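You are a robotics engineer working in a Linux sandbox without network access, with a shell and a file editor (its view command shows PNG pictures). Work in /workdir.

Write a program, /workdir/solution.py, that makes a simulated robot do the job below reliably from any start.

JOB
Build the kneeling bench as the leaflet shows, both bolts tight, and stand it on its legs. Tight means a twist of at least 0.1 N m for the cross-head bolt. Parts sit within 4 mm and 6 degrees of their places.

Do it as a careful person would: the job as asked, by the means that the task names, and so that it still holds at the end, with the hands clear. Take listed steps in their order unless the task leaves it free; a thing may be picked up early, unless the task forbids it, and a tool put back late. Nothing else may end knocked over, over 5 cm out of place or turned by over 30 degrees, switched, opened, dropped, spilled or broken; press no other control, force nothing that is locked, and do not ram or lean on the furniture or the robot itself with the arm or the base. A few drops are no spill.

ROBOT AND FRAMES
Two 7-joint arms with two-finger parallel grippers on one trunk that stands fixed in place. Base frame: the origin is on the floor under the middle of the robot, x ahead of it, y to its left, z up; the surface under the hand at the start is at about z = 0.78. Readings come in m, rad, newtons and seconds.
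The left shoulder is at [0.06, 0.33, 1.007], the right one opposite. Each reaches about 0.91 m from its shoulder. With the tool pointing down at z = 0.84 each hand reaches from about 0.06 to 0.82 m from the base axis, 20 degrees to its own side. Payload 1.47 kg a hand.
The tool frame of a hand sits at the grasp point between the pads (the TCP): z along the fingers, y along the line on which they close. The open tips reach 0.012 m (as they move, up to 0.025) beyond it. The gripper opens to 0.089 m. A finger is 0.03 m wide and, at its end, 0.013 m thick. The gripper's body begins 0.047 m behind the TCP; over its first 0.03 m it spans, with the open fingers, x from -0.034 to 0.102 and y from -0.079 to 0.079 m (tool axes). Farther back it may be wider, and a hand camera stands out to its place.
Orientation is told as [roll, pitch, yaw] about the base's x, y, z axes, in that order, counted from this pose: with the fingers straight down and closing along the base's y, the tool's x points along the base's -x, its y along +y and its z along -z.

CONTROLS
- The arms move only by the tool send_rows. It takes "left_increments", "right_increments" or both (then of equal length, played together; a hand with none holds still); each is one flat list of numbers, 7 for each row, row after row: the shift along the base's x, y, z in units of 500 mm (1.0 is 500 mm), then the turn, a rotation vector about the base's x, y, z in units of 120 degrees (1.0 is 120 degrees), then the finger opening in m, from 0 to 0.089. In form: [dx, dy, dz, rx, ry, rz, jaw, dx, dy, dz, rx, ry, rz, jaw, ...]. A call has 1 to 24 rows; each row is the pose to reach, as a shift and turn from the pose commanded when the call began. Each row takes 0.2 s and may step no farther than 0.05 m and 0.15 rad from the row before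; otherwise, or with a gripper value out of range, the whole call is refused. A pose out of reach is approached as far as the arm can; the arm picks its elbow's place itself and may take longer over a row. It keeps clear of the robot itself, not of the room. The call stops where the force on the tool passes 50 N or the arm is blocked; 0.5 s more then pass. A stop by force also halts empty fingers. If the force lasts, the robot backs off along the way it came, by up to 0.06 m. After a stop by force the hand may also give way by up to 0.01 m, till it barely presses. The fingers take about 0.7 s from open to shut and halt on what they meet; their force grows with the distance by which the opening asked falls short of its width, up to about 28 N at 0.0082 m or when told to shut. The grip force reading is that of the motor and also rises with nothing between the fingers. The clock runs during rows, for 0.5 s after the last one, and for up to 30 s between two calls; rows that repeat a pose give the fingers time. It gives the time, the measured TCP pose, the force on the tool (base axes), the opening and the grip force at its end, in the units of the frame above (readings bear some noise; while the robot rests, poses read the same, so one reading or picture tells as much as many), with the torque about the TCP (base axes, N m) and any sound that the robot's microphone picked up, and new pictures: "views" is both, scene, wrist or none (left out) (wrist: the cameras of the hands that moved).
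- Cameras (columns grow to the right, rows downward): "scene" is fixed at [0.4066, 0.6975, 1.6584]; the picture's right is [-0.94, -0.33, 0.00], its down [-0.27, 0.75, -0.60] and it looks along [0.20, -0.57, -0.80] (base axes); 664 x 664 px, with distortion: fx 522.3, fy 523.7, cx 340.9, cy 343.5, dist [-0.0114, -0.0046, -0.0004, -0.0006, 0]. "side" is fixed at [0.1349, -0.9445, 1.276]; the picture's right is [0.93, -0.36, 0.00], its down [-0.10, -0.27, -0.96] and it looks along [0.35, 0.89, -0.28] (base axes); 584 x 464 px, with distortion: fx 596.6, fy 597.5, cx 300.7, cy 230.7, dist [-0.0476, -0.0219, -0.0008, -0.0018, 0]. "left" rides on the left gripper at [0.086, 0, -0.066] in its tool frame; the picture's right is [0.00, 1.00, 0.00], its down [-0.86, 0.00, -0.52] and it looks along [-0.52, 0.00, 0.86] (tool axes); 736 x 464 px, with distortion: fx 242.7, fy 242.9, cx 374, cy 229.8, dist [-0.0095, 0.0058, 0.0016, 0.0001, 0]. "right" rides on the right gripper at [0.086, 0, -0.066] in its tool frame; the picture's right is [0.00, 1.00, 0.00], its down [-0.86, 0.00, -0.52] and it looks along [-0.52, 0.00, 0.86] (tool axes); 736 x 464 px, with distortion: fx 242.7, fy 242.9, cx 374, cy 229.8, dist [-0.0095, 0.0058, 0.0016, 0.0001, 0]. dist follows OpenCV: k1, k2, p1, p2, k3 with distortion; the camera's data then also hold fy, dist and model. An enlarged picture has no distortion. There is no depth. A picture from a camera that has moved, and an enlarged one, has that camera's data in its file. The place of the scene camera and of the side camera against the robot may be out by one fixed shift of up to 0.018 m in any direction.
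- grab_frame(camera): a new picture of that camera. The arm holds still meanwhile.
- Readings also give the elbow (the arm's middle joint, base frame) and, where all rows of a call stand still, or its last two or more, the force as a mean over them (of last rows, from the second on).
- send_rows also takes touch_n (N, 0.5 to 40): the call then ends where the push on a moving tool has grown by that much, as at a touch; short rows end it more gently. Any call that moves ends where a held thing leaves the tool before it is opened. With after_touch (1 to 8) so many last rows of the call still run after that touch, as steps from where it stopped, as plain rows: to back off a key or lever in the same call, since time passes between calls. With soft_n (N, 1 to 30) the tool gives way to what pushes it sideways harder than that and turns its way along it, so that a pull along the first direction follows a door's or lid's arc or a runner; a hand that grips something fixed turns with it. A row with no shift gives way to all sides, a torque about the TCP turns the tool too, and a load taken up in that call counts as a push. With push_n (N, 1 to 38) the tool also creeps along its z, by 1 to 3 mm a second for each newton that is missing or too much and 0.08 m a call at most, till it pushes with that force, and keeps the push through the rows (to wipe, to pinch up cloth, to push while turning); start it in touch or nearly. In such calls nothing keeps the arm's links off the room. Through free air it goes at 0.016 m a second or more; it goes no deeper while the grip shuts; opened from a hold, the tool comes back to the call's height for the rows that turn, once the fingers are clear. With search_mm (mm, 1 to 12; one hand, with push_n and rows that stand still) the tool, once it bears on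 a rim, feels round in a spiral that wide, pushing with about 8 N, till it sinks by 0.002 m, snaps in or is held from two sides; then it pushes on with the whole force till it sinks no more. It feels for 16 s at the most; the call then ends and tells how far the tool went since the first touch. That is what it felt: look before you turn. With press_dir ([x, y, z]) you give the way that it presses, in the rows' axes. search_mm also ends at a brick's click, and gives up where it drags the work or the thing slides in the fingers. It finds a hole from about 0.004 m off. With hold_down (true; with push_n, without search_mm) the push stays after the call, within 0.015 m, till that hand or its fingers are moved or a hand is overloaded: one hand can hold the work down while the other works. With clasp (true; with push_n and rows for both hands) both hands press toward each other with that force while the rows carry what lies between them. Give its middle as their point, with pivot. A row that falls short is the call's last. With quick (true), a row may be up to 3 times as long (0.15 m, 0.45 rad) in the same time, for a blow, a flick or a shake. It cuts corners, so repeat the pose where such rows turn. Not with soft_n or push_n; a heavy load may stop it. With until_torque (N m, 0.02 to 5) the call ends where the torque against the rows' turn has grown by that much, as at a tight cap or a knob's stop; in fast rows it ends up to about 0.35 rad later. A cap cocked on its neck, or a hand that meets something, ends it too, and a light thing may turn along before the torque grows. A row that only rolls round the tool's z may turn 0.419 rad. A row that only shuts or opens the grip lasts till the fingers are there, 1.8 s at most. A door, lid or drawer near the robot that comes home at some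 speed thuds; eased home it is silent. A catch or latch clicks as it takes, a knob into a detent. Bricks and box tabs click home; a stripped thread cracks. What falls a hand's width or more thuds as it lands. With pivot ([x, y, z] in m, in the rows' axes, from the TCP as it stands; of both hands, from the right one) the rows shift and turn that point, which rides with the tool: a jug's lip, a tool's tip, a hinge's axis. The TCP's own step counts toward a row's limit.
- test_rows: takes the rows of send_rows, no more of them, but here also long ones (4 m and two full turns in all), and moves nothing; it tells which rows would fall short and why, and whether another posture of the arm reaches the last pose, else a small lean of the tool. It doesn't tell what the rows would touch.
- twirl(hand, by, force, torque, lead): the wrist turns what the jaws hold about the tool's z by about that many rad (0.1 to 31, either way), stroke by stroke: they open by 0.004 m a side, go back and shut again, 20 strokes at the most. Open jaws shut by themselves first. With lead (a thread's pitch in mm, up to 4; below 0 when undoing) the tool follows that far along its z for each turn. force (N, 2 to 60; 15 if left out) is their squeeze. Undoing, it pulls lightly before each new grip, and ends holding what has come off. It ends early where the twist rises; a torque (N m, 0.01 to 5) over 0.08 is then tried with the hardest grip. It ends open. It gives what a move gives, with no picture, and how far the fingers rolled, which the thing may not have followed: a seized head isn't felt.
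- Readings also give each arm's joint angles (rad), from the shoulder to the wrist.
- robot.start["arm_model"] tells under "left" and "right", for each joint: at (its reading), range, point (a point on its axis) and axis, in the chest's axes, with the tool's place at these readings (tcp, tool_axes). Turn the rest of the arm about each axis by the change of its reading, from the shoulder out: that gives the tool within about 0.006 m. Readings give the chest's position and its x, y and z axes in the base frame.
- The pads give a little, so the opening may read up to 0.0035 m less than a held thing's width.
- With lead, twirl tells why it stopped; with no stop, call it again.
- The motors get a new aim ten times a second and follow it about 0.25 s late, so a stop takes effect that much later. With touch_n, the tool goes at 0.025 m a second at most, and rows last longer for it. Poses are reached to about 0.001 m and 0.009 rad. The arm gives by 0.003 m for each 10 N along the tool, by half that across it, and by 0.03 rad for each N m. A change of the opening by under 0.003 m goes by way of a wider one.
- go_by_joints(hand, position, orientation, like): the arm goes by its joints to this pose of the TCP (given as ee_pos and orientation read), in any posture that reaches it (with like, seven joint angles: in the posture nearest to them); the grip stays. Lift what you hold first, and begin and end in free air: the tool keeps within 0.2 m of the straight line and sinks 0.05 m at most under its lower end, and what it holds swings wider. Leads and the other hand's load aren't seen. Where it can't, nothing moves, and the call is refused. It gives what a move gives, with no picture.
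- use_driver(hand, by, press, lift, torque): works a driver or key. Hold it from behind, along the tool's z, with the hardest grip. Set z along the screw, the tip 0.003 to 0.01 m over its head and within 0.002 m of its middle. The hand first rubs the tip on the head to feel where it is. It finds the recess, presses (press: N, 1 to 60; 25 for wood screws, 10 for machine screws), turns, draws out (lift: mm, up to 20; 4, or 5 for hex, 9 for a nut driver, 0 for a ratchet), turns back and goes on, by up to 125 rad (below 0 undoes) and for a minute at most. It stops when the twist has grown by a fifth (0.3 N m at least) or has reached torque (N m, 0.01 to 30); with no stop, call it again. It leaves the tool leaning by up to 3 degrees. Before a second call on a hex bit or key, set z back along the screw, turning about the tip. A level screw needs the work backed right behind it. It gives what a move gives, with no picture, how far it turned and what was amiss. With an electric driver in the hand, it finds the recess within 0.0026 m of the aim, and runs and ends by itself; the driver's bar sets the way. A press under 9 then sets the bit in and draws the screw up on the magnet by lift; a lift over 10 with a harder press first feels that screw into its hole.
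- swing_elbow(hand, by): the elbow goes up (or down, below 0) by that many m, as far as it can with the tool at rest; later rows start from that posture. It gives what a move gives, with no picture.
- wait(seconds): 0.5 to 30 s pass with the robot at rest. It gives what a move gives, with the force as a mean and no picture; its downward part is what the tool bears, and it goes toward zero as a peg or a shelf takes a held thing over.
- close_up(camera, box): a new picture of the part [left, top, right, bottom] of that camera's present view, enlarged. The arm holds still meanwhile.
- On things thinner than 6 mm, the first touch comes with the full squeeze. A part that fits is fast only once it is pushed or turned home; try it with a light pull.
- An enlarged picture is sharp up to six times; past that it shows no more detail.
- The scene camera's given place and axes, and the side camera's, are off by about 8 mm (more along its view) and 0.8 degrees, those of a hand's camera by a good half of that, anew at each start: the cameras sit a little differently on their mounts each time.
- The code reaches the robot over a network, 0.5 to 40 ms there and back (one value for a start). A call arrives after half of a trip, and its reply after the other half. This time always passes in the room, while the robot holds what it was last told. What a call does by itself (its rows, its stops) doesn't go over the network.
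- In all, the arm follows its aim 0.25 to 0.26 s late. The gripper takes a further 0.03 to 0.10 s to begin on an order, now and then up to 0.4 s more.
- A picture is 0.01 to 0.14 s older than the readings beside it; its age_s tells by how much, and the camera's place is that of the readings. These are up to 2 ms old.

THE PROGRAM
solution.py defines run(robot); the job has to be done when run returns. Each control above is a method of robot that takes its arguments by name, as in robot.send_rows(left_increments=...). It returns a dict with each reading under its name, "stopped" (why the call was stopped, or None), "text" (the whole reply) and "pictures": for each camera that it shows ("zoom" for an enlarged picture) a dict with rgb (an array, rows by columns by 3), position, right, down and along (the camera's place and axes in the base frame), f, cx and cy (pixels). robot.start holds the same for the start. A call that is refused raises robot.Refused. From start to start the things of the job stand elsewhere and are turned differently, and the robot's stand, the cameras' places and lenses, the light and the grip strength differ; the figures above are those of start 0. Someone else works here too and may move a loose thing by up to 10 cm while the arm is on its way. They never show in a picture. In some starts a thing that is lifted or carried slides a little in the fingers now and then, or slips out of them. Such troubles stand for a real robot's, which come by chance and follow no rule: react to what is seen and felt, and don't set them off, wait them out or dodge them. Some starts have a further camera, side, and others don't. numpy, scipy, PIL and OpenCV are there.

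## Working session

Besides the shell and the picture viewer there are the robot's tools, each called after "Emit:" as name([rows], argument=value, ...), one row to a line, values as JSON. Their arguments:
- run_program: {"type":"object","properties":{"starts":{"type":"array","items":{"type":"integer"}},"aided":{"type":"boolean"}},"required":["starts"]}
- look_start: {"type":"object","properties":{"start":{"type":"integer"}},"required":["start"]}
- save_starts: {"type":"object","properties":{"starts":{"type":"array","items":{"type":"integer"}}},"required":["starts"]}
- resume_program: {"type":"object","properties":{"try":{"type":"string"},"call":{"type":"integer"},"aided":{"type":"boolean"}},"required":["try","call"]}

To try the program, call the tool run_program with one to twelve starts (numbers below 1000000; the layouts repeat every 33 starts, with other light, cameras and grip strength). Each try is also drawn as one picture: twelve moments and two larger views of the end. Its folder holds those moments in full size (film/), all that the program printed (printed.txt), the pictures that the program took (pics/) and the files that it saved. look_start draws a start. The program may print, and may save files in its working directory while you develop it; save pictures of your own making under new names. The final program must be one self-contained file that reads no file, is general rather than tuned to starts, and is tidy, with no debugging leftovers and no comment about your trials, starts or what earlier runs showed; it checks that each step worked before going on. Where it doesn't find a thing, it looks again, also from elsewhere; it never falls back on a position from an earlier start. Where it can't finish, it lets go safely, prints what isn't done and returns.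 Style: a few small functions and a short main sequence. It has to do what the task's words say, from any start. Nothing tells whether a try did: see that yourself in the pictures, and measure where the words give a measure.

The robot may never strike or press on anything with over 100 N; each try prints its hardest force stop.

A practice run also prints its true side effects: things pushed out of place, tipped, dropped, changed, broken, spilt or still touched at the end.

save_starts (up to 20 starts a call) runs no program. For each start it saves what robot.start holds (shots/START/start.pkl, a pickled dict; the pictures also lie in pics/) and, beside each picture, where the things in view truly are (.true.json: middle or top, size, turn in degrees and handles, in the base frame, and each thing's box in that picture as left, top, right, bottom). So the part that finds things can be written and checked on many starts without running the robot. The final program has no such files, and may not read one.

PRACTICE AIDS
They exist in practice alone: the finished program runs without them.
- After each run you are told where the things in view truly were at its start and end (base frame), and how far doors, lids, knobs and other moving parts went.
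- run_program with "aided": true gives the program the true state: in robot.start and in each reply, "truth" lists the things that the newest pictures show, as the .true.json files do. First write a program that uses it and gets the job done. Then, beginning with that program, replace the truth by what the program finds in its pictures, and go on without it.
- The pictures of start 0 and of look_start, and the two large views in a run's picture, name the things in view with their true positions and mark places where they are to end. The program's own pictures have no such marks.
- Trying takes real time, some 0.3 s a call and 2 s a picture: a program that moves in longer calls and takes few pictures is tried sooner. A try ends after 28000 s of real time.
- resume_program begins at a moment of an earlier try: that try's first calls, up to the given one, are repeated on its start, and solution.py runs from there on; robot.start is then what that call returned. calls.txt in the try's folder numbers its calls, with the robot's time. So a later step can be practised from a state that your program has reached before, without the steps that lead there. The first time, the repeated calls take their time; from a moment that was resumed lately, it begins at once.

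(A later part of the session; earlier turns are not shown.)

Emit:
run_program(starts=[165,169,182,173], aided=true)

```text
start 165: the program ran to its end; ended at 370 s after 240 calls; force stops 0; side effects: none; picture: runs/050_start165/film.png
truly, at the start (base frame, m): bench seat middle [0.45, 0.1, 0.79], turned -91.0 degrees; bench leg middle [0.668, 0.158, 0.881], turned -73.0 degrees; bench leg middle [0.689, 0.091, 0.881], turned 107.0 degrees; locking bar middle [0.622, 0.421, 0.789], turned -1.0 degrees; cross-head bolt middle [0.708, 0.304, 0.799], turned -24.0 degrees; cross-head bolt middle [0.628, 0.343, 0.799], turned -42.0 degrees; electric cross screwdriver middle [0.438, 0.501, 0.939], turned 11.0 degrees; way bar (green end pushed in: it drives in; red: o middle [0.439, 0.496, 0.888], slid to 0.005 (shut -0.005, open 0.005); cross screwdriver middle [0.52, 0.518, 0.881], turned 11.0 degrees; electric cross screwdriver shaft middle [0.438, 0.502, 0.835], turned to 0.0 degrees (shut 0.0, open 360.0); tool block middle [0.48, 0.51, 0.815], turned 11.0 degrees
truly, at the end (base frame, m): bench seat middle [0.446, 0.1, 0.79], turned -91.0 degrees; bench leg middle [0.443, -0.06, 0.875], turned -91.0 degrees; bench leg middle [0.448, 0.26, 0.875], turned -91.0 degrees; locking bar middle [0.625, 0.463, 0.798], turned 2.0 degrees; cross-head bolt middle [0.708, 0.304, 0.799], turned -24.0 degrees; cross-head bolt middle [0.628, 0.343, 0.799], turned -42.0 degrees; cross screwdriver middle [0.52, 0.518, 0.881], turned 11.0 degrees; electric cross screwdriver middle [0.438, 0.501, 0.939], turned 11.0 degrees; way bar (green end pushed in: it drives in; red: o middle [0.439, 0.496, 0.888], slid to 0.005 (shut -0.005, open 0.005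); tool block middle [0.48, 0.51, 0.815], turned 11.0 degrees; leg holder middle [0.686, 0.101, 0.795], turned -73.0 degrees
truly, parts that move: way bar (green end pushed in: it drives in; red: o slides from -5 (shut) to 5 (open) mm: 5 at the start, 5 to 5 on the way, 5 at the end; electric cross screwdriver shaft turns from 0 (shut) to 360 (open) degrees: 0 at the start, 0 to 0 on the way, 0 at the end; left prop table drawer slides from 0 (shut) to 705 (open) mm: 0 at the start, 0 to 0 on the way, 0 at the end
Trouble with fitting the locking bar: the left arm stopped: stopped in row 7 (left hand): the held thing left the tool; the comman
#22 locate locking bar moved 127.6 err [0.2 0.2 0. ] yaw -1.9/-2.0 tilt 0.0/0 q [0.21, 0.43] max 0.
#26 held locking bar moved 6.0 err [-0.2 -0.  -5.4] yaw -1.8/-2.0 tilt 3.9/0 q [0.56, 0.57] max 0.6
Trouble with fitting the locking bar: the left arm stopped: stopped in row 8 (left hand): the held thing left the tool; the comman
#27 locate locking bar moved 0.0 err [ -1.2 -44.1 136.3] yaw -1.9/2.0 tilt 3.2/90 q [0.19, 0.19] ma
Trouble with fitting the locking bar: the locking bar is not to be seen
FAIL Abort() ['print_']
sim 370 real 600

start 169: the program ran to its end; ended at 1156 s after 782 calls; force stops 0; side effects: none; picture: runs/050_start169/film.png
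truly, at the start (base frame, m): bench seat middle [0.517, 0.071, 0.79], turned -95.0 degrees; bench leg middle [0.724, 0.189, 0.881], turned -92.0 degrees; bench leg middle [0.721, 0.119, 0.881], turned 88.0 degrees; locking bar middle [0.726, 0.331, 0.789], turned 1.0 degrees; cross-head bolt middle [0.72, 0.252, 0.799], turned -97.0 degrees; cross-head bolt middle [0.689, -0.018, 0.799], turned 158.0 degrees; electric cross screwdriver middle [0.569, 0.432, 0.939], turned -7.0 degrees; way bar (green end pushed in: it drives in; red: o middle [0.568, 0.427, 0.888], slid to 0.005 (shut -0.005, open 0.005); electric cross screwdriver shaft middle [0.569, 0.433, 0.835], turned to 0.0 degrees (shut 0.0, open 360.0); cross screwdriver middle [0.652, 0.423, 0.881], turned -7.0 degrees; tool block middle [0.611, 0.428, 0.815], turned -7.0 degrees
truly, at the end (base frame, m): bench seat middle [0.514, 0.071, 0.941], turned -95.0 degrees; bench leg middle [0.516, 0.232, 0.857], turned -95.0 degrees; bench leg middle [0.49, -0.087, 0.857], turned -95.0 degrees; locking bar middle [0.51, 0.072, 0.913], turned 85.0 degrees; cross-head bolt middle [0.505, -0.013, 0.919], turned -107.0 degrees; electric cross screwdriver middle [0.569, 0.432, 0.939], turned -7.0 degrees; way bar (green end pushed in: it drives in; red: o middle [0.568, 0.427, 0.888], slid to 0.005 (shut -0.005, open 0.005); electric cross screwdriver shaft middle [0.569, 0.433, 0.835], turned to -0.0 degrees (shut 0.0, open 360.0); cross screwdriver middle [0.652, 0.422, 0.881], turned -1.0 degrees
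truly, parts that move: way bar (green end pushed in: it drives in; red: o slides from -5 (shut) to 5 (open) mm: 5 at the start, 5 to 5 on the way, 5 at the end; electric cross screwdriver shaft turns from 0 (shut) to 360 (open) degrees: 0 at the start, 0 to 0 on the way, -0 at the end; left prop table drawer slides from 0 (shut) to 705 (open) mm: 0 at the start, 0 to 0 on the way, 0 at the end
#13 held leg moved 10.5 err [-8.8  1.3 -2.5] yaw 85.2/-95.0 tilt 2.6/1 q [0.44, 0.43] max 0.69
#14 held leg moved 7.0 err [-16.1   2.2  -3.2] yaw 85.4/-95.0 tilt 2.7/4 q [0.52, 0.5] max 0.7
#16 locate leg moved 5.2 err [-0.2  1.1 -0.9] yaw 85.4/-95.0 tilt 5.6/6 q [0.34, 0.4] max 0.68
screw False 0.813; #56 stays seat moved 0.0 err [-2.5  1.7  0. ] yaw 85.2/-95.0 tilt 0.0/0 q [0.6, 0.6] max 0.6
#57 held driver moved 10.3 err [1.2 0.5 5.1] yaw 44.8/45.0 tilt 7.8/1 q [0.39, 0.58] max 0.71
screw False 0.813; #59 stays seat moved 0.0 err [-2.5  1.7  0. ] yaw 85.2/-95.0 tilt 0.0/0 q [0.62, 0.62] max 0.62
screw True 0.813; #63 stays seat moved 0.0 err [-2.5  1.7  0. ] yaw 85.2/-95.0 tilt 0.0/0 q [0.39, 0.61] max 0.61
screw False 0.815; screw True 0.812; screw True 0.812; #74 held driver moved 6.5 err [2.3 0.3 6.6] yaw 23.3/24.0 tilt 1.3/1 q [0.47, 0.68] max 0.7
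The bench is built, its bolts are tight and it stands on its legs.
sim 1156 real 1933

start 182: the program ran to its end; ended at 1009 s after 673 calls; force stops 0; side effects: none; picture: runs/050_start182/film.png
truly, at the start (base frame, m): bench seat middle [0.322, -0.183, 0.79], turned -88.0 degrees; bench leg middle [0.578, -0.143, 0.881], turned -113.0 degrees; bench leg middle [0.55, -0.208, 0.881], turned 67.0 degrees; locking bar middle [0.501, 0.085, 0.789], turned 0.0 degrees; cross-head bolt middle [0.562, 0.039, 0.799], turned -73.0 degrees; cross-head bolt middle [0.45, 0.033, 0.799], turned 129.0 degrees; electric cross screwdriver middle [0.29, 0.184, 0.939], turned 9.0 degrees; cross screwdriver middle [0.372, 0.198, 0.881], turned 9.0 degrees; way bar (green end pushed in: it drives in; red: o middle [0.291, 0.18, 0.888], slid to 0.005 (shut -0.005, open 0.005); electric cross screwdriver shaft middle [0.29, 0.185, 0.835], turned to 0.0 degrees (shut 0.0, open 360.0); tool block middle [0.332, 0.192, 0.815], turned 9.0 degrees; leg holder middle [0.554, -0.199, 0.795], turned -113.0 degrees
truly, at the end (base frame, m): bench seat middle [0.319, -0.112, 0.941], turned -88.0 degrees; bench leg middle [0.301, 0.047, 0.857], turned -88.0 degrees; bench leg middle [0.312, -0.273, 0.857], turned -88.0 degrees; locking bar middle [0.314, -0.113, 0.913], turned 92.0 degrees; cross-head bolt middle [0.312, -0.028, 0.919], turned -81.0 degrees; cross-head bolt middle [0.319, -0.198, 0.919], turned -14.0 degrees; electric cross screwdriver middle [0.29, 0.184, 0.939], turned 9.0 degrees; cross screwdriver middle [0.375, 0.199, 0.881], turned 21.0 degrees; way bar (green end pushed in: it drives in; red: o middle [0.291, 0.18, 0.888],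 slid to 0.005 (shut -0.005, open 0.005); electric cross screwdriver shaft middle [0.29, 0.185, 0.835], turned to -0.0 degrees (shut 0.0, open 360.0); tool block middle [0.332, 0.192, 0.815], turned 9.0 degrees; flaxseed eye pillow middle [0.526, -0.625, 0.792]
truly, parts that move: way bar (green end pushed in: it drives in; red: o slides from -5 (shut) to 5 (open) mm: 5 at the start, 5 to 5 on the way, 5 at the end; electric cross screwdriver shaft turns from 0 (shut) to 360 (open) degrees: 0 at the start, 0 to 0 on the way, -0 at the end; left prop table drawer slides from 0 (shut) to 705 (open) mm: 0 at the start, 0 to 0 on the way, 0 at the end; right prop table drawer slides from 0 (shut) to 705 (open) mm: 0 at the start, 0 to 0 on the way, 0 at the end
screw True 0.813; screw False 0.813; screw True 0.812; The bench is built, its bolts are tight and it stands on its legs.
sim 1009 real 1655

start 173: the program ran to its end; ended at 880 s after 570 calls; force stops 0; side effects: kb tools pz is still touched; picture: runs/050_start173/film.png
truly, at the start (base frame, m): bench seat middle [0.339, 0.015, 0.79], turned -87.0 degrees; bench leg middle [0.539, 0.069, 0.881], turned -90.0 degrees; bench leg middle [0.539, -0.001, 0.881], turned 90.0 degrees; locking bar middle [0.549, 0.302, 0.789], turned 0.0 degrees; cross-head bolt middle [0.524, 0.221, 0.799], turned -69.0 degrees; cross-head bolt middle [0.648, 0.176, 0.799], turned -46.0 degrees; electric cross screwdriver middle [0.338, 0.408, 0.939], turned -14.0 degrees; leg holder middle [0.539, 0.009, 0.795], turned -90.0 degrees; cross screwdriver middle [0.419, 0.388, 0.881], turned -14.0 degrees; way bar (green end pushed in: it drives in; red: o middle [0.336, 0.403, 0.888], slid to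 0.005 (shut -0.005, open 0.005); electric cross screwdriver shaft middle [0.338, 0.408, 0.835], turned to 0.0 degrees (shut 0.0, open 360.0); tool block middle [0.379, 0.398, 0.815], turned -14.0 degrees; rolled green yoga mat middle [0.775, -0.189, 0.841]; flaxseed eye pillow middle [0.526, -0.425, 0.792]
truly, at the end (base frame, m): bench seat middle [0.335, 0.02, 0.79], turned -87.0 degrees; bench leg middle [0.327, 0.18, 0.875], turned -87.0 degrees; bench leg middle [0.343, -0.14, 0.875], turned -87.0 degrees; locking bar middle [0.335, 0.02, 0.819], turned 93.0 degrees; cross-head bolt middle [0.331, 0.105, 0.818], turned -68.0 degrees; cross-head bolt middle [0.339, -0.065, 0.813], turned 19.0 degrees; cross screwdriver middle [0.348, -0.085, 0.953], turned 29.0 degrees; leg holder middle [0.539, 0.009, 0.795], turned -90.0 degrees; flaxseed eye pillow middle [0.526, -0.425, 0.792]
truly, parts that move: way bar (green end pushed in: it drives in; red: o slides from -5 (shut) to 5 (open) mm: 5 at the start, 5 to 5 on the way, 5 at the end; electric cross screwdriver shaft turns from 0 (shut) to 360 (open) degrees: 0 at the start, 0 to 0.1 on the way, 0.1 at the end; left prop table drawer slides from 0 (shut) to 705 (open) mm: 0 at the start, 0 to 0 on the way, 0 at the end; right prop table drawer slides from 0 (shut) to 705 (open) mm: 0 at the start, 0 to 0 on the way, 0 at the end
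screw False 0.813; screw False 0.813; #51 stays seat moved 0.0 err [ 2.5 -3.7  0. ] yaw 93.4/-87.0 tilt 0.0/0 q [0.37, 0.58] max 0.58
Trouble with tightening the bolts: the place for the driver's tip is not to be seen
FAIL Abort() ['print_']
sim 880 real 1443
```

```bash
cd /workdir; grep -v elbow runs/050_start165/log.txt | cut -c1-230 | sed -n '/#1[89] /,$p' | head -60; echo; grep -v elbow runs/050_start169/log.txt | cut -c1-200 | sed -n '/#10 /,/#19 /p'
```

```text
171 229.9 #18 seat seat moved 1.5 err [-0.5  0.1  0. ] yaw 88.9/-91.0 tilt 0.0/0 q [0.61] max 0.61 
171 229.9 #19 inspect leg moved 1.0 err [-0.7  0.2  0. ] yaw 88.9/-91.0 tilt 0.0/0 q [0.66, 0.46] max 0.66 fitted
171 229.9 #19 inspect leg moved 2.3 err [0.7 0.1 0. ] yaw 88.9/-91.0 tilt 0.0/0 q [0.66, 0.46] max 0.66 fitted
171 229.9 #19 inspect seat moved 1.5 err [-0.5  0.1  0. ] yaw 88.9/-91.0 tilt 0.0/0 q [0.66, 0.46] max 0.66 
175 237.3 #20 sight locking bar moved 0.8 err [0.1 0.2 0. ] yaw -0.7/-1.0 tilt 0.0/0 q [0.68] max 0.68 
177 241.7      l {'touch_n': 6} [0.621, 0.4204, 0.8096] F [0.3, -0.7, -0.2] M [-0.03, 0.0, 0.01] jaw 0.0461
179 243.5 close_on left locking bar [0.6221 0.4207 0.8078] lean 0.00 roll -0.2 q7 -0.4 jaw 0.0361
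182 245.2 #21 held locking bar moved 2.8 err [-0.  -0.2 -2.4] yaw -0.9/-1.0 tilt 2.0/0 q [0.53, 0.53] max 0.68 
183 250.2      l {} [0.625, 0.4217, 0.9381] F [0.4, 0.4, 2.5] M [0.05, 0.02, 0.01] jaw 0.0003 stopped in row 7 (left hand): the held thing left the tool; the commanded pose is now the measured one
183 250.2 relay locking bar
183 250.2 PRINT Trouble with fitting the locking bar: the left arm stopped: stopped in row 7 (left hand): the held thing left the tool; the commanded pose is now the measured one
183 250.2 ['run', 'fit_bar', 'start_bar', 'relay', 'bring', 'travel', 'fly', 'follow']
185 254.9      l {'touch_n': 10} [0.6238, 0.4209, 0.9956] F [-0.5, -0.3, -0.7] M [-0.02, 0.0, 0.01] jaw 0.0463
185 254.9 back_away left [0.6238 0.4209 0.9956] lean 0.01 roll -0.2 q7 -0.3 jaw 0.0463
185 254.9 back_away right [ 0.3027 -0.498   1.1494] lean 0.01 roll -0.4 q7 0.5 jaw 0.0887
193 261.5 #22 locate locking bar moved 127.6 err [0.2 0.2 0. ] yaw -1.9/-2.0 tilt 0.0/0 q [0.21, 0.43] max 0.68 
199 272.9 #23 seat seat moved 0.2 err [-0.7  0.1  0. ] yaw 88.9/-91.0 tilt 0.0/0 q [0.61] max 0.61 
199 272.9 #24 inspect leg moved 0.1 err [-0.7  0.2  0. ] yaw 88.9/-91.0 tilt 0.0/0 q [0.62, 0.45] max 0.62 fitted
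199 272.9 #24 inspect leg moved 0.4 err [0.4 0.1 0. ] yaw 88.9/-91.0 tilt 0.0/0 q [0.62, 0.45] max 0.62 fitted
199 272.9 #24 inspect seat moved 0.2 err [-0.7  0.1  0. ] yaw 88.9/-91.0 tilt 0.0/0 q [0.62, 0.45] max 0.62 
199 272.9 recover
203 281.3 #25 sight locking bar moved 0.5 err [ 0.2 -0.3  0. ] yaw -1.9/-2.0 tilt 0.0/0 q [0.67] max 0.67 
206 286.3      l {'touch_n': 6} [0.6208, 0.4182, 0.8101] F [0.9, 0.1, -0.2] M [-0.01, 0.0, 0.01] jaw 0.0463
209 289.1 close_on left locking bar [0.622  0.4194 0.8089] lean 0.00 roll -0.2 q7 -0.4 jaw 0.0358
212 290.9 #26 held locking bar moved 6.0 err [-0.2 -0.  -5.4] yaw -1.8/-2.0 tilt 3.9/0 q [0.56, 0.57] max 0.64 
213 294.9      l {} [0.6243, 0.4189, 0.9602] F [-0.4, 1.0, 1.6] M [-0.02, 0.0, -0.02] jaw 0.0 stopped in row 8 (left hand): the held thing left the tool; the commanded pose is now the measured one
213 294.9 relay locking bar
213 294.9 PRINT Trouble with fitting the locking bar: the left arm stopped: stopped in row 8 (left hand): the held thing left the tool; the commanded pose is now the measured one
213 294.9 ['run', 'fit_bar', 'start_bar', 'relay', 'bring', 'travel', 'fly', 'follow']
215 299.5      l {'touch_n': 10} [0.6232, 0.4187, 1.0169] F [0.3, 0.0, 0.2] M [0.0, 0.0, 0.03] jaw 0.0467
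215 299.5 back_away left [0.6232 0.4187 1.0169] lean 0.01 roll -0.2 q7 -0.3 jaw 0.0467
215 299.5 back_away right [ 0.3027 -0.4981  1.1496] lean 0.01 roll -0.4 q7 0.5 jaw 0.0887
240 370.0 #27 locate locking bar moved 0.0 err [ -1.2 -44.1 136.3] yaw -1.9/2.0 tilt 3.2/90 q [0.19, 0.19] max 0.34 
240 370.0 recover
240 370.0 PRINT Trouble with fitting the locking bar: the locking bar is not to be seen
240 370.0 ['run', 'recover', 'locate', 'find']
240 370.0 FAIL Traceback (most recent call last):
  File "/workdir/core.py", line 1775, in run
    recover(rig)
    ~~~~~~~^^^^^
  File "/workdir/spy.py", line 57, in g
    try: return f(*a,**k)
                ~^^^^^^^^
  File "/workdir/core.py", line 1752, in recover
    locate(rig, part)
    ~~~~~~^^^^^^^^^^^
  File "/workdir/watch.py", line 28, in g
    try: return f(*a,**k)
                ~^^^^^^^^
  File "/workdir/core.py", line 1083, in locate
    find(rig, views, part, area, 0.2, search_fallen)
    ~~~~^^^^^^^^^^^^^^^^^^^^^^^^^^^^^^^^^^^^^^^^^^^^
  File "/workdir/core.py", line 977, in find
    raise Trouble(f"the {part.kind.name} is not to be seen")
core.Trouble: the locking bar is not to be seen

During handling of the above exception, another exception occurred:

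Traceback (most recent call last):
  File "/workdir/spy.py", line 64, in run

120 177.0 #10 sight leg moved 0.9 err [-1.2  1.   0. ] yaw -92.5/88.0 tilt 0.0/0 q [0.56] max 0.56 
123 183.4      l {'touch_n': 6} [0.7169, 0.1211, 0.942] F [0.2, 0.1, 0.2] M [0.04, 0.0, 0.01] jaw 0.0396
126 186.0 close_on left leg [0.7162 0.1201 0.9408] lean 0.15 roll 0.3 q7 0.2 jaw 0.018
129 187.7 #11 held leg moved 0.4 err [-0.9 -0.2 -0.7] yaw -92.8/87.0 tilt 0.8/0 q [0.59, 0.58] max 0.73 
135 197.8 #12 stays seat moved 0.0 err [-1.7  0.6  0. ] yaw 85.2/-95.0 tilt 0.0/0 q [0.58, 0.59] max 0.59 
137 197.8 #13 held leg moved 10.5 err [-8.8  1.3 -2.5] yaw 85.2/-95.0 tilt 2.6/1 q [0.44, 0.43] max 0.69 
138 202.0      l {'touch_n': 7.0} [0.5058, -0.0878, 0.9581] F [-0.3, -0.2, -1.2] M [0.02, 0.03, 0.02] jaw 0.018
139 203.7      l {'touch_n': 3.5} [0.5051, -0.0876, 0.9473] F [0.5, 0.5, -2.0] M [-0.02, -0.03, 0.02] jaw 0.018
140 204.4      l {'touch_n': 5} [0.5051, -0.0876, 0.9478] F [-0.2, 0.0, -2.6] M [0.0, 0.02, 0.01] jaw 0.018
140 204.4 insert left [ 0.5051 -0.0876  0.9478] lean 0.02 roll -2.5 q7 -2.4 jaw 0.018
141 206.2      l {'touch_n': 2.5} [0.4944, -0.0865, 0.9482] F [0.2, -0.8, -1.4] M [-0.03, 0.02, 0.03] jaw 0.018
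142 207.9      l {'touch_n': 3.5} [0.5064, -0.0873, 0.9434] F [0.8, -0.7, -1.8] M [-0.04, -0.03, -0.02] jaw 0.018
143 208.9      l {'touch_n': 3.5} [0.5067, -0.0874, 0.9432] F [-0.3, 0.3, -1.7] M [-0.02, 0.0, -0.01] jaw 0.018 stopped in row 2 (left hand): touch; the commanded pose now 
145 208.9 #14 held leg moved 7.0 err [-16.1   2.2  -3.2] yaw 85.4/-95.0 tilt 2.7/4 q [0.52, 0.5] max 0.7 
146 210.5 lower_leg left [ 0.506  -0.0868  0.943 ] lean 0.09 roll -2.5 q7 -2.4 jaw 0.0246
148 213.1 let_go left seat [ 0.5065 -0.0877  1.0179] lean 0.09 roll -2.5 q7 -2.4 jaw 0.0398
155 221.1 #15 seat seat moved 0.1 err [-1.6  0.6  0. ] yaw 85.2/-95.0 tilt 0.0/0 q [0.47] max 0.47 
165 235.4 #16 locate leg moved 5.2 err [-0.2  1.1 -0.9] yaw 85.4/-95.0 tilt 5.6/6 q [0.34, 0.4] max 0.68 
165 235.4 #17 inspect leg moved 0.1 err [-1.3  1.   0. ] yaw 85.2/-95.0 tilt 0.0/0 q [0.6, 0.37] max 0.6 fitted
165 235.4 #17 inspect leg moved 5.2 err [-0.2  1.1 -0.9] yaw 85.4/-95.0 tilt 5.6/6 q [0.6, 0.37] max 0.6 
165 235.4 #17 inspect seat moved 0.1 err [-1.6  0.6  0. ] yaw 85.2/-95.0 tilt 0.0/0 q [0.6, 0.37] max 0.6 
170 265.6 #18 sight leg moved 0.8 err [ 0.6  1.1 -0.9] yaw 85.4/-95.0 tilt 5.6/6 q [0.72] max 0.72 
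173 271.3      r {'touch_n': 6} [0.4975, -0.0883, 0.9371] F [0.1, 0.3, -0.5] M [-0.02, 0.0, 0.0] jaw 0.04
176 273.9 close_on right leg [ 0.4973 -0.087   0.934 ] lean 0.10 roll -0.6 q7 0.7 jaw 0.018
179 275.6 #19 held leg moved 0.0 err [ 0.7  0.4 -0.8] yaw 85.2/-95.0 tilt 5.8/6 q [0.77, 0.77] max 0.77 
```

```bash
cd /workdir && grep -v "elbow\|push_n" runs/050_start173/log.txt | cut -c1-215 | sed -n '/#42 /,$p' | awk '/STROKE/{n++; if(n>3 && n<18) next} {print}' | cut -c1-215
```

```text
331 465.5 #42 inspect bolt moved 0.2 err [0.  0.6 0. ] yaw 3.3/-44.0 tilt 0.0/0 q [0.62, 0.6] max 0.62 fitted
331 465.5 #42 inspect bolt moved 0.0 err [ 0.5 -0.4  0. ] yaw 3.8/-68.0 tilt 0.0/0 q [0.62, 0.6] max 0.62 fitted
331 465.5 #42 inspect seat moved 0.0 err [0.5 0.3 0. ] yaw 93.4/-87.0 tilt 0.0/0 q [0.62, 0.6] max 0.62 
335 471.3 #43 sight driver moved 1.2 err [-1.1 -0.4  0. ] yaw 2.0/-14.0 tilt 0.0/1 q [0.56] max 0.56 
336 475.5      l {'touch_n': 6} [0.4184, 0.3881, 0.9438] F [0.6, -0.7, 0.0] M [-0.06, -0.01, 0.03] jaw 0.0438
338 477.1 close_on left driver [0.4175 0.3878 0.9409] lean 0.01 roll -0.1 q7 0.2 jaw 0.0297
341 479.9 #44 held driver moved 0.0 err [-1.  -0.7  0. ] yaw 2.1/-14.0 tilt 0.3/1 q [0.64, 0.65] max 0.66 
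344 487.1 #45 stays seat moved 0.0 err [0.5 0.3 0. ] yaw 93.4/-87.0 tilt 0.0/0 q [0.6, 0.6] max 0.6 
346 487.1 #46 held driver moved 0.6 err [-0.7 -0.7 -0.6] yaw 29.8/13.0 tilt 0.6/0 q [0.64, 0.68] max 0.7 
348 491.3      l {'touch_n': 3} [0.3416, -0.0431, 0.9828] F [1.6, 0.3, -0.7] M [-0.06, -0.01, -0.02] jaw 0.0297 stopped in row 7 (left hand): touch; the commanded pose now 
350 493.1 feel_tip left bolt [ 0.3419 -0.0688  1.0164] lean 0.00 roll 1.5 q7 1.5 jaw 0.0297
359 496.8 #47 bit driver moved 9.5 err [ 0.5 -0.  -0.3] yaw 29.9/14.0 tilt 0.2/0 q [0.63] max 0.63 
359 496.8 SCREW from err [0.2 0.6 0. ] yaw 3.3/-44.0 tilt 0.0/0 err [ 0.5 -0.  -0.3] yaw 29.9/14.0 tilt 0.2/0
363 502.0 STROKE 0.8 False miss [ 0.3 -0.7] over bar 7.5 aim [ 0.3421 -0.0682  0.8375] tip [  1.8   0.2 154.8] lean 0.012 F [-0.2  0.4  6.8] M [ 0.03  0.12 -0.01]
364 505.1 STROKE 2.34 False miss [-1.  -0.8] over bar 6.3 aim [ 0.3423 -0.0685  0.8375] tip [  1.6  -0.1 154.8] lean 0.004 F [-0.4 -0.1  7.9] M [0.   0.14 0.03]
368 512.5 STROKE 0.8 False miss [0.3 0.5] over bar 5.9 aim [ 0.3415 -0.069   0.837 ] tip [  1.1   0.  154.8] lean 0.01 F [-0.4  1.2  5.5] M [0.19 0.02 0.02]
405 589.8 STROKE 2.34 False miss [0.2 0.1] over bar 2.0 aim [ 0.3423 -0.069   0.833 ] tip [ -1.   -0.2 154.8] lean 0.012 F [-0.5  0.1  6.6] M [0.1  0.02 0.03]
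409 597.0 STROKE 0.8 False miss [-0.5  0.5] over bar 1.8 aim [ 0.3429 -0.0693  0.8325] tip [ -1.2  -0.6 154.8] lean 0.019 F [-0.8  1.9  7.4] M [0.38 0.04 0.01]
410 600.2 STROKE 2.34 False miss [-0.4 -0.5] over bar 1.6 aim [ 0.3426 -0.069   0.8325] tip [ -0.9  -0.5 154.8] lean 0.023 F [-1.6 -0.9  6.9] M [ 0.1   0.19 -0.01]
413 606.7 STROKE 0.8 False miss [0.3 0.1] over bar 1.4 aim [ 0.3421 -0.0691  0.832 ] tip [ -1.1  -0.1 154.8] lean 0.017 F [-0.9 -0.2  6.8] M [ 0.1   0.09 -0.02]
414 609.9 STROKE 2.34 False miss [ 0.2 -0. ] over bar 0.9 aim [ 0.3423 -0.0691  0.832 ] tip [ -1.2   0.  154.8] lean 0.014 F [-0.4  1.3  7. ] M [0.1  0.11 0.03]
417 616.6 STROKE 0.8 False miss [-0.2 -0. ] over bar 0.6 aim [ 0.3426 -0.0694  0.832 ] tip [ -1.2  -0.2 154.8] lean 0.015 F [-1.8  0.6  5.8] M [ 0.15  0.19 -0.02]
418 620.1 STROKE 2.34 False miss [-0.5 -0.2] over bar 0.2 aim [ 0.3425 -0.0694  0.832 ] tip [ -1.1  -0.3 154.8] lean 0.019 F [-0.8  0.3  6.4] M [0.09 0.12 0.08]
421 626.8 STROKE 0.8 False miss [ 1.5 -2. ] over bar 2.8 aim [ 0.3425 -0.0696  0.832 ] tip [ -1.5  -0.6 154.8] lean 0.024 F [0.2 2.3 7.3] M [0.04 0.21 0.  ]
422 630.0 STROKE 2.34 False miss [-0.6 -6.2] over bar -0.7 aim [ 0.3433 -0.0706  0.832 ] tip [ -2.6  -1.3 154.8] lean 0.034 F [-0.5 -3.9  6.9] M [-0.61 -0.01  0.  ]
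422 630.0 screw left bolt [ 0.3414 -0.0719  0.982 ] lean 0.03 roll -1.7 q7 -1.7 jaw 0.0269
423 630.0 SCREW False err [ 2.3 -2.6 -0.5] yaw 3.3/36.0 tilt 0.0/0 err [ 0.1 -0.3 -0.8] yaw -150.4/-150.0 tilt 1.8/2
428 639.5 #48 stays seat moved 0.0 err [ 1.5 -1.7  0. ] yaw 93.4/-87.0 tilt 0.0/0 q [0.58, 0.58] max 0.58 
430 639.5 #49 held driver moved 1.3 err [-0.4 -0.3  0.9] yaw 30.0/30.0 tilt 0.1/1 q [0.48, 0.65] max 0.73 
432 643.6      l {'touch_n': 3} [0.3411, -0.0451, 0.982] F [0.3, 0.0, 0.9] M [0.05, 0.03, 0.0] jaw 0.0269 stopped in row 8 (left hand): touch; the commanded pose now 
434 645.4 feel_tip left bolt [ 0.3419 -0.0725  1.0115] lean 0.03 roll 1.5 q7 1.5 jaw 0.0269
443 649.1 #50 bit driver moved 10.4 err [ 0.7  0.1 -0.2] yaw 29.9/30.0 tilt 0.9/1 q [0.65] max 0.65 
443 649.1 SCREW from err [ 0.6  0.6 -0.5] yaw 3.3/36.0 tilt 0.0/0 err [ 0.7  0.1 -0.2] yaw 29.9/30.0 tilt 0.9/1
447 654.2 STROKE 0.8 False miss [-0.2 -1.7] over bar 3.9 aim [ 0.3401 -0.0669  0.832 ] tip [ -0.7  -0.7 154. ] lean 0.026 F [-0.8 -1.3  6. ] M [-0.14 -0.09 -0.01]
448 657.3 STROKE 2.34 False miss [ 0.9 -0.2] over bar 0.9 aim [ 0.34   -0.0678  0.832 ] tip [ -0.8  -1.5 154. ] lean 0.017 F [ 0.5 -0.7  8.4] M [-0.14  0.09  0.05]
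453 665.5 STROKE 0.8 False miss [ 0.7 -1.1] over bar 4.3 aim [ 0.3401 -0.0677  0.832 ] tip [ -0.3  -0.8 154. ] lean 0.015 F [-0.5 -0.4  7.7] M [-0.1   0.05  0.02]
454 668.6 STROKE 2.34 False miss [-0.6 -0.8] over bar 4.2 aim [ 0.3404 -0.0682  0.832 ] tip [ -0.7  -1.3 154. ] lean 0.012 F [-0.3 -0.9  6.2] M [-0.19  0.05  0.01]
458 675.7 STROKE 0.8 True miss [-0.2 -1.6] over bar -0.9 aim [ 0.3401 -0.0684  0.832 ] tip [ -1.3  -0.8 155.6] lean 0.014 F [-0.6 -0.8  1.3] M [-0.08  0.03  0.01]
459 677.0 STROKE 0.07 False miss [ 0.2 -1.3] over bar -1.3 aim [ 0.34   -0.0692  0.832 ] tip [ -1.2  -1.6 155.6] lean 0.009 F [-1.8  0.3 12.8] M [0.29 0.26 0.  ]
460 678.3 STROKE 0.07 False miss [ 0.3 -0.6] over bar -1.3 aim [ 0.3401 -0.0698  0.832 ] tip [ -1.4  -2.2 155.6] lean 0.012 F [-0.9  3.3  9.4] M [0.33 0.17 0.02]
461 679.7 STROKE 0.07 False miss [ 0.8 -0.8] over bar -1.2 aim [ 0.3402 -0.0701  0.832 ] tip [ -1.6  -2.5 155.6] lean 0.01 F [-0.6  2.   9.8] M [0.28 0.13 0.  ]
462 681.0 STROKE 0.07 False miss [ 0.3 -0.4] over bar -1.0 aim [ 0.3406 -0.0705  0.832 ] tip [ -2.1  -2.7 155.6] lean 0.01 F [-1.2  2.6 13.3] M [0.42 0.21 0.04]
463 682.3 STROKE 0.07 False miss [ 0.7 -0.8] over bar -1.4 aim [ 0.3407 -0.0707  0.832 ] tip [ -2.3  -2.9 155.6] lean 0.012 F [-0.5  1.   9.9] M [0.24 0.07 0.  ]
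464 683.6 STROKE 0.07 False miss [ 0.5 -0.7] over bar -1.4 aim [ 0.3411 -0.0711  0.832 ] tip [ -2.8  -3.1 155.5] lean 0.01 F [-1.   2.1 10.4] M [0.35 0.13 0.  ]
465 685.0 STROKE 0.07 False miss [ 1.  -0.7] over bar -1.2 aim [ 0.3413 -0.0715  0.832 ] tip [ -3.1  -3.3 155.5] lean 0.012 F [-0.9  2.9 12.3] M [0.41 0.21 0.  ]
466 686.3 STROKE 0.07 False miss [ 0.  -0.8] over bar -1.3 aim [ 0.3418 -0.0718  0.832 ] tip [ -3.8  -3.3 155.5] lean 0.009 F [-1.2  3.3 12.6] M [ 0.44  0.17 -0.01]
466 686.3 draw_tight left bolt [ 0.342  -0.0764  0.9823] lean 0.01 roll 0.3 q7 0.4 jaw 0.0269
467 689.4 STROKE 2.34 False miss [-1.8 -2.2] over bar -1.2 aim [ 0.3419 -0.0722  0.832 ] tip [ -4.   -3.6 155.5] lean 0.012 F [ 0.1 -2.   6.8] M [-0.36  0.18 -0.06]
471 697.4 STROKE 0.8 False miss [ 2.4 -0.6] over bar -1.2 aim [ 0.3406 -0.0732  0.832 ] tip [ -4.8  -2.4 155.5] lean 0.046 F [-0.8  0.4  8.3] M [0.03 0.04 0.  ]
472 700.5 STROKE 2.34 False miss [ 0.3 -2.5] over bar -1.1 aim [ 0.3418 -0.0735  0.832 ] tip [ -6.   -2.3 155.5] lean 0.038 F [-0.4 -0.5  8.4] M [-0.04  0.06  0.02]
477 708.5 STROKE 0.8 False miss [ 1.3 -1.9] over bar -1.0 aim [ 0.3419 -0.0744  0.832 ] tip [ -6.7  -0.9 155.5] lean 0.051 F [-1.9  0.7  8.5] M [0.1  0.15 0.06]
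478 711.7 STROKE 2.34 False miss [ 0.1 -1.5] over bar -1.0 aim [ 0.3426 -0.0754  0.832 ] tip [ -7.6  -1.6 155.4] lean 0.044 F [0.2 0.6 8.1] M [ 0.03 -0.02  0.  ]
482 718.9 STROKE 0.8 False miss [ 2.  -2.1] over bar -1.1 aim [ 0.3429 -0.0763  0.832 ] tip [ -8.1  -1.2 155.4] lean 0.061 F [-0.9  0.1  6.9] M [0.04 0.04 0.01]
483 722.1 STROKE 2.34 False miss [-1.4 -1.7] over bar -1.0 aim [ 0.3439 -0.0774  0.832 ] tip [ -9.3  -2.  155.3] lean 0.056 F [0.1 0.2 8.7] M [ 0.   -0.07  0.02]
487 729.4 STROKE 0.8 False miss [ 1.1 -1.5] over bar -1.2 aim [ 0.3429 -0.0782  0.832 ] tip [-10.2  -1.4 155.3] lean 0.081 F [0.2 1.1 8.4] M [0.21 0.02 0.02]
488 732.5 STROKE 2.34 False miss [ 0.8 -1.6] over bar -1.2 aim [ 0.3435 -0.079   0.832 ] tip [-10.9  -2.  155.2] lean 0.075 F [ 1.2 -1.1  6.3] M [-0.13 -0.1   0.  ]
492 740.0 STROKE 0.8 False miss [ 1.3 -2.4] over bar -1.3 aim [ 0.3441 -0.0799  0.832 ] tip [-11.1  -1.3 155.2] lean 0.086 F [0.1 1.4 7.8] M [0.12 0.06 0.  ]
493 745.1 STROKE 2.34 False miss [ 0.9 -1.5] over bar -1.0 aim [ 0.3448 -0.0811  0.832 ] tip [-12.   -2.3 155.1] lean 0.073 F [ 1.5 -1.3  7. ] M [-0.2  -0.11  0.01]
497 752.4 STROKE 0.8 False miss [ 1.2 -0.6] over bar -1.3 aim [ 0.3454 -0.0816  0.832 ] tip [-12.2  -1.3 155.1] lean 0.091 F [-0.8  0.9  8.5] M [ 0.16 -0.08  0.02]
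498 757.5 STROKE 2.34 False miss [ 1.9 -2.7] over bar -1.2 aim [ 0.346  -0.0819  0.832 ] tip [-12.9  -1.4 155.1] lean 0.084 F [ 1.8 -0.5  6.3] M [-0.14 -0.22  0.01]
503 767.9 STROKE 0.8 False miss [ 0.2 -0.1] over bar -1.1 aim [ 0.3468 -0.0831  0.832 ] tip [-12.7   0.5 155.1] lean 0.094 F [0.3 1.5 7.1] M [ 0.2  -0.07  0.  ]
504 773.0 STROKE 2.34 False miss [ 3.6 -2.2] over bar -1.3 aim [ 0.3469 -0.0831  0.832 ] tip [-12.8   0.5 155.1] lean 0.086 F [2.3 0.5 7.5] M [-0.02 -0.18  0.01]
509 783.4 STROKE 0.8 False miss [ 1.1 -0.9] over bar -1.0 aim [ 0.3487 -0.0838  0.832 ] tip [-12.    2.8 155.1] lean 0.086 F [-2.2  2.2  7.4] M [0.16 0.22 0.03]
510 788.5 STROKE 2.34 False miss [ 2.8 -0.9] over bar -1.1 aim [ 0.3492 -0.0842  0.832 ] tip [-12.7   2.5 155.1] lean 0.081 F [1.3 0.  8.8] M [ 0.09 -0.15  0.03]
515 799.0 STROKE 0.8 False miss [-0.2 -0.9] over bar -0.9 aim [ 0.3507 -0.0842  0.832 ] tip [-12.    4.1 155.1] lean 0.08 F [-1.9  0.2  7.4] M [ 0.05  0.21 -0.01]
516 802.1 STROKE 2.34 False miss [ 3.4 -0.5] over bar -1.0 aim [ 0.3506 -0.0846  0.832 ] tip [-12.    3.6 155.1] lean 0.077 F [1.4 0.3 7.7] M [ 0.1  -0.2  -0.01]
522 813.2 STROKE 0.8 False miss [-1.1 -0.4] over bar -1.0 aim [ 0.352  -0.0847  0.832 ] tip [-10.5   5.  155.2] lean 0.074 F [-2.4  0.1  8.8] M [0.12 0.27 0.03]
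523 816.3 STROKE 2.34 False miss [3.1 2. ] over bar -1.1 aim [ 0.3514 -0.0849  0.832 ] tip [-10.    4.6 155.2] lean 0.074 F [0.2 2.1 6.7] M [ 0.18 -0.06  0.02]
528 826.8 STROKE 0.8 False miss [ 0.2 -1.9] over bar -0.9 aim [ 0.353 -0.084  0.832] tip [ -8.2   4.4 155.3] lean 0.066 F [-0.2 -0.7  7.2] M [-0.08  0.15  0.03]
529 829.9 STROKE 2.34 False miss [1.2 1.9] over bar -1.1 aim [ 0.3532 -0.0849  0.832 ] tip [ -8.6   3.5 155.3] lean 0.066 F [0.4 2.1 9.1] M [0.27 0.   0.03]
534 837.9 STROKE 0.8 False miss [-0.1 -2.4] over bar -1.1 aim [ 0.3538 -0.0843  0.832 ] tip [ -7.5   2.7 155.4] lean 0.064 F [-1.  -1.6  6.7] M [-0.09  0.13 -0.04]
535 841.0 STROKE 2.34 False miss [1.5 2.1] over bar -1.1 aim [ 0.3538 -0.0855  0.832 ] tip [ -7.8   1.5 155.4] lean 0.056 F [ 0.7 -0.1  7. ] M [ 0.02  0.01 -0.04]
539 848.3 STROKE 0.8 False miss [ 0.1 -3.3] over bar -1.1 aim [ 0.3546 -0.0848  0.832 ] tip [ -6.5   0.7 155.5] lean 0.052 F [ 0.3 -0.5  6.6] M [-0.04 -0.04  0.04]
540 851.4 STROKE 2.34 False miss [-1.   1.1] over bar -1.0 aim [ 0.3546 -0.0864  0.832 ] tip [ -7.   -0.9 155.4] lean 0.049 F [-0.8 -0.1  7.8] M [-0.01  0.04  0.01]
541 852.1 screw left bolt [ 0.3525 -0.0814  0.9867] lean 0.05 roll -1.7 q7 -1.6 jaw 0.0269
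542 852.1 SCREW False err [ 15.1 -20.9  -0.5] yaw 3.3/19.0 tilt 0.0/0 err [-3.9 -3.5 -0.9] yaw -149.8/-150.0 tilt 0.7/2
547 861.7 #51 stays seat moved 0.0 err [ 2.5 -3.7  0. ] yaw 93.4/-87.0 tilt 0.0/0 q [0.37, 0.58] max 0.58 
553 865.5 #52 seat seat moved 4.4 err [ 0.2 -0.   0. ] yaw 92.8/-87.0 tilt 0.0/0 q [0.6] max 0.6 
553 865.5 #53 inspect seat moved 4.4 err [ 0.2 -0.   0. ] yaw 92.8/-87.0 tilt 0.0/0 q [] max 0 
557 869.7 #54 held driver moved 6.4 err [-1.2  0.3 -1. ] yaw 29.2/29.0 tilt 5.4/3 q [0.41, 0.42] max 0.63 
559 874.2      l {'touch_n': 3} [0.3505, -0.0449, 0.9827] F [-0.6, 0.2, 1.3] M [0.07, 0.06, 0.0] jaw 0.0269 stopped in row 8 (left hand): touch; the commanded pose now 
561 876.0 feel_tip left bolt [ 0.3616 -0.077   1.0132] lean 0.06 roll 1.5 q7 1.5 jaw 0.0269
570 879.9 #55 bit driver moved 6.0 err [ 4.2  2.  -0.1] yaw 29.3/29.0 tilt 0.7/3 q [0.62] max 0.62 
570 879.9 drive left bolt [ 0.3518 -0.0825  1.0132] lean 0.06 roll 1.5 q7 1.5 jaw 0.0269
570 879.9 PRINT Trouble with tightening the bolts: the place for the driver's tip is not to be seen
570 879.9 ['run', 'tighten', 'drive', 'agreed']
570 879.9 FAIL Traceback (most recent call last):
  File "/workdir/core.py", line 1777, in run
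    step(rig)
    ~~~~^^^^^
  File "/workdir/core.py", line 1617, in tighten
    drive(plan.hand, loose[0])
    ~~~~~^^^^^^^^^^^^^^^^^^^^^
  File "/workdir/spy.py", line 57, in g
    try: return f(*a,**k)
                ~^^^^^^^^
  File "/workdir/core.py", line 1569, in drive
    bolt.put(Pose(agreed(sight_tip(hand, bolt.pose.p), find_head, bolt.pose.p, 0.4) + offset, bolt.pose.R), bolt.carrier)
                  ~~~~~~^^^^^^^^^^^^^^^^^^^^^^^^^^^^^^^^^^^^^^^^^^^^^^^^^^^^^^^^^^^
  File "/workdir/core.py", line 949, in agreed
    raise Trouble("the place for the driver's tip is not to be seen")
core.Trouble: the place for the driver's tip is not to be seen

During handling of the above exception, another exception occurred:

Traceback (most recent call last):
  File "/workdir/spy.py", line 64, in run
    try: core.run(SPY); log('END')
         ~~~~~~~~^^^^^
  File "/workdir/core.py", line 1781, in run
    print(f"Trouble with {STEPS[done][0]}: {trouble}")
    ~~~~~^^^^^^^^^^^^^^^^^^^^^^^^^^^^^^^^^^^^^^^^^^^^^
  File "/workdir/watch.py", line 55, in print_
    if TROUBLES[0]>=LIMIT[0] or time.time()-T0>LIMIT[1]: raise Abort()
                                                         ^^^^^^^^^^^^^
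watch.Abort
```

```bash
cd /workdir && grep -l use_driver runs/*/calls.txt | head -20; ls old; for f in runs/04[678]*/log.txt runs/050*/log.txt; do echo -n "$(echo $f | cut -d/ -f2): "; grep -E "STROKE|SCREW (True|False)" $f | awk '/STROKE 0.8 /{n++} /STROKE 0.07/{t++} /SCREW/{printf "%s(%d,%d) ",substr($4,1,1),n,t; n=0; t=0}'; grep -o "close_on [a-z]* driver.*lean [0-9.]*" $f | awk '{printf "lean %s ",$NF}'; echo; done
```

```text
runs/015_start6/calls.txt
runs/016_start6/calls.txt
runs/017_start6/calls.txt
runs/019_start6/calls.txt
runs/021_start6/calls.txt
a_core.py
b_ring.py
dev_solution.py
dev_v2
solution_049.py
src_0130
src_1644
src_2100
src_2300
src_2335
src_electric
src_v1
src_v2
046_start104: lean 0.00 
046_start108: lean 0.00 lean 0.01 
046_start85: lean 0.70 lean 0.70 lean 0.70 
047_start106: F(5,0) F(5,0) T(2,4) F(6,0) T(7,5) lean 0.00 
047_start108: F(9,0) F(4,3) T(1,3) F(5,0) F(5,0) F(4,0) F(1,0) lean 0.01 
047_start85: T(13,4) T(13,5) lean 0.69 
048_start106: 
048_start108: T(13,3) T(13,3) lean 0.00 
048_start12: 
048_start13: 
048_start133: F(9,0) T(4,5) T(13,4) lean 0.00 
048_start137: T(12,3) T(13,4) lean 0.00 
048_start141: F(5,0) F(3,0) T(6,6) T(13,3) lean 0.00 
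048_start143: F(1,0) T(13,3) T(14,2) lean 0.01 
048_start146: T(13,3) F(16,0) T(1,4) lean 0.01 
048_start3: F(16,0) T(1,3) F(11,0) T(3,6) lean 0.01 
048_start71: 
048_start85: T(12,5) T(13,5) lean 0.70 
050_start165: 
050_start169: F(16,0) F(1,0) T(1,4) F(8,0) T(5,4) T(2,3) lean 0.01 
050_start173: F(13,0) F(16,8) lean 0.01 
050_start182: T(12,3) F(16,0) T(1,3) lean 0.00 
```

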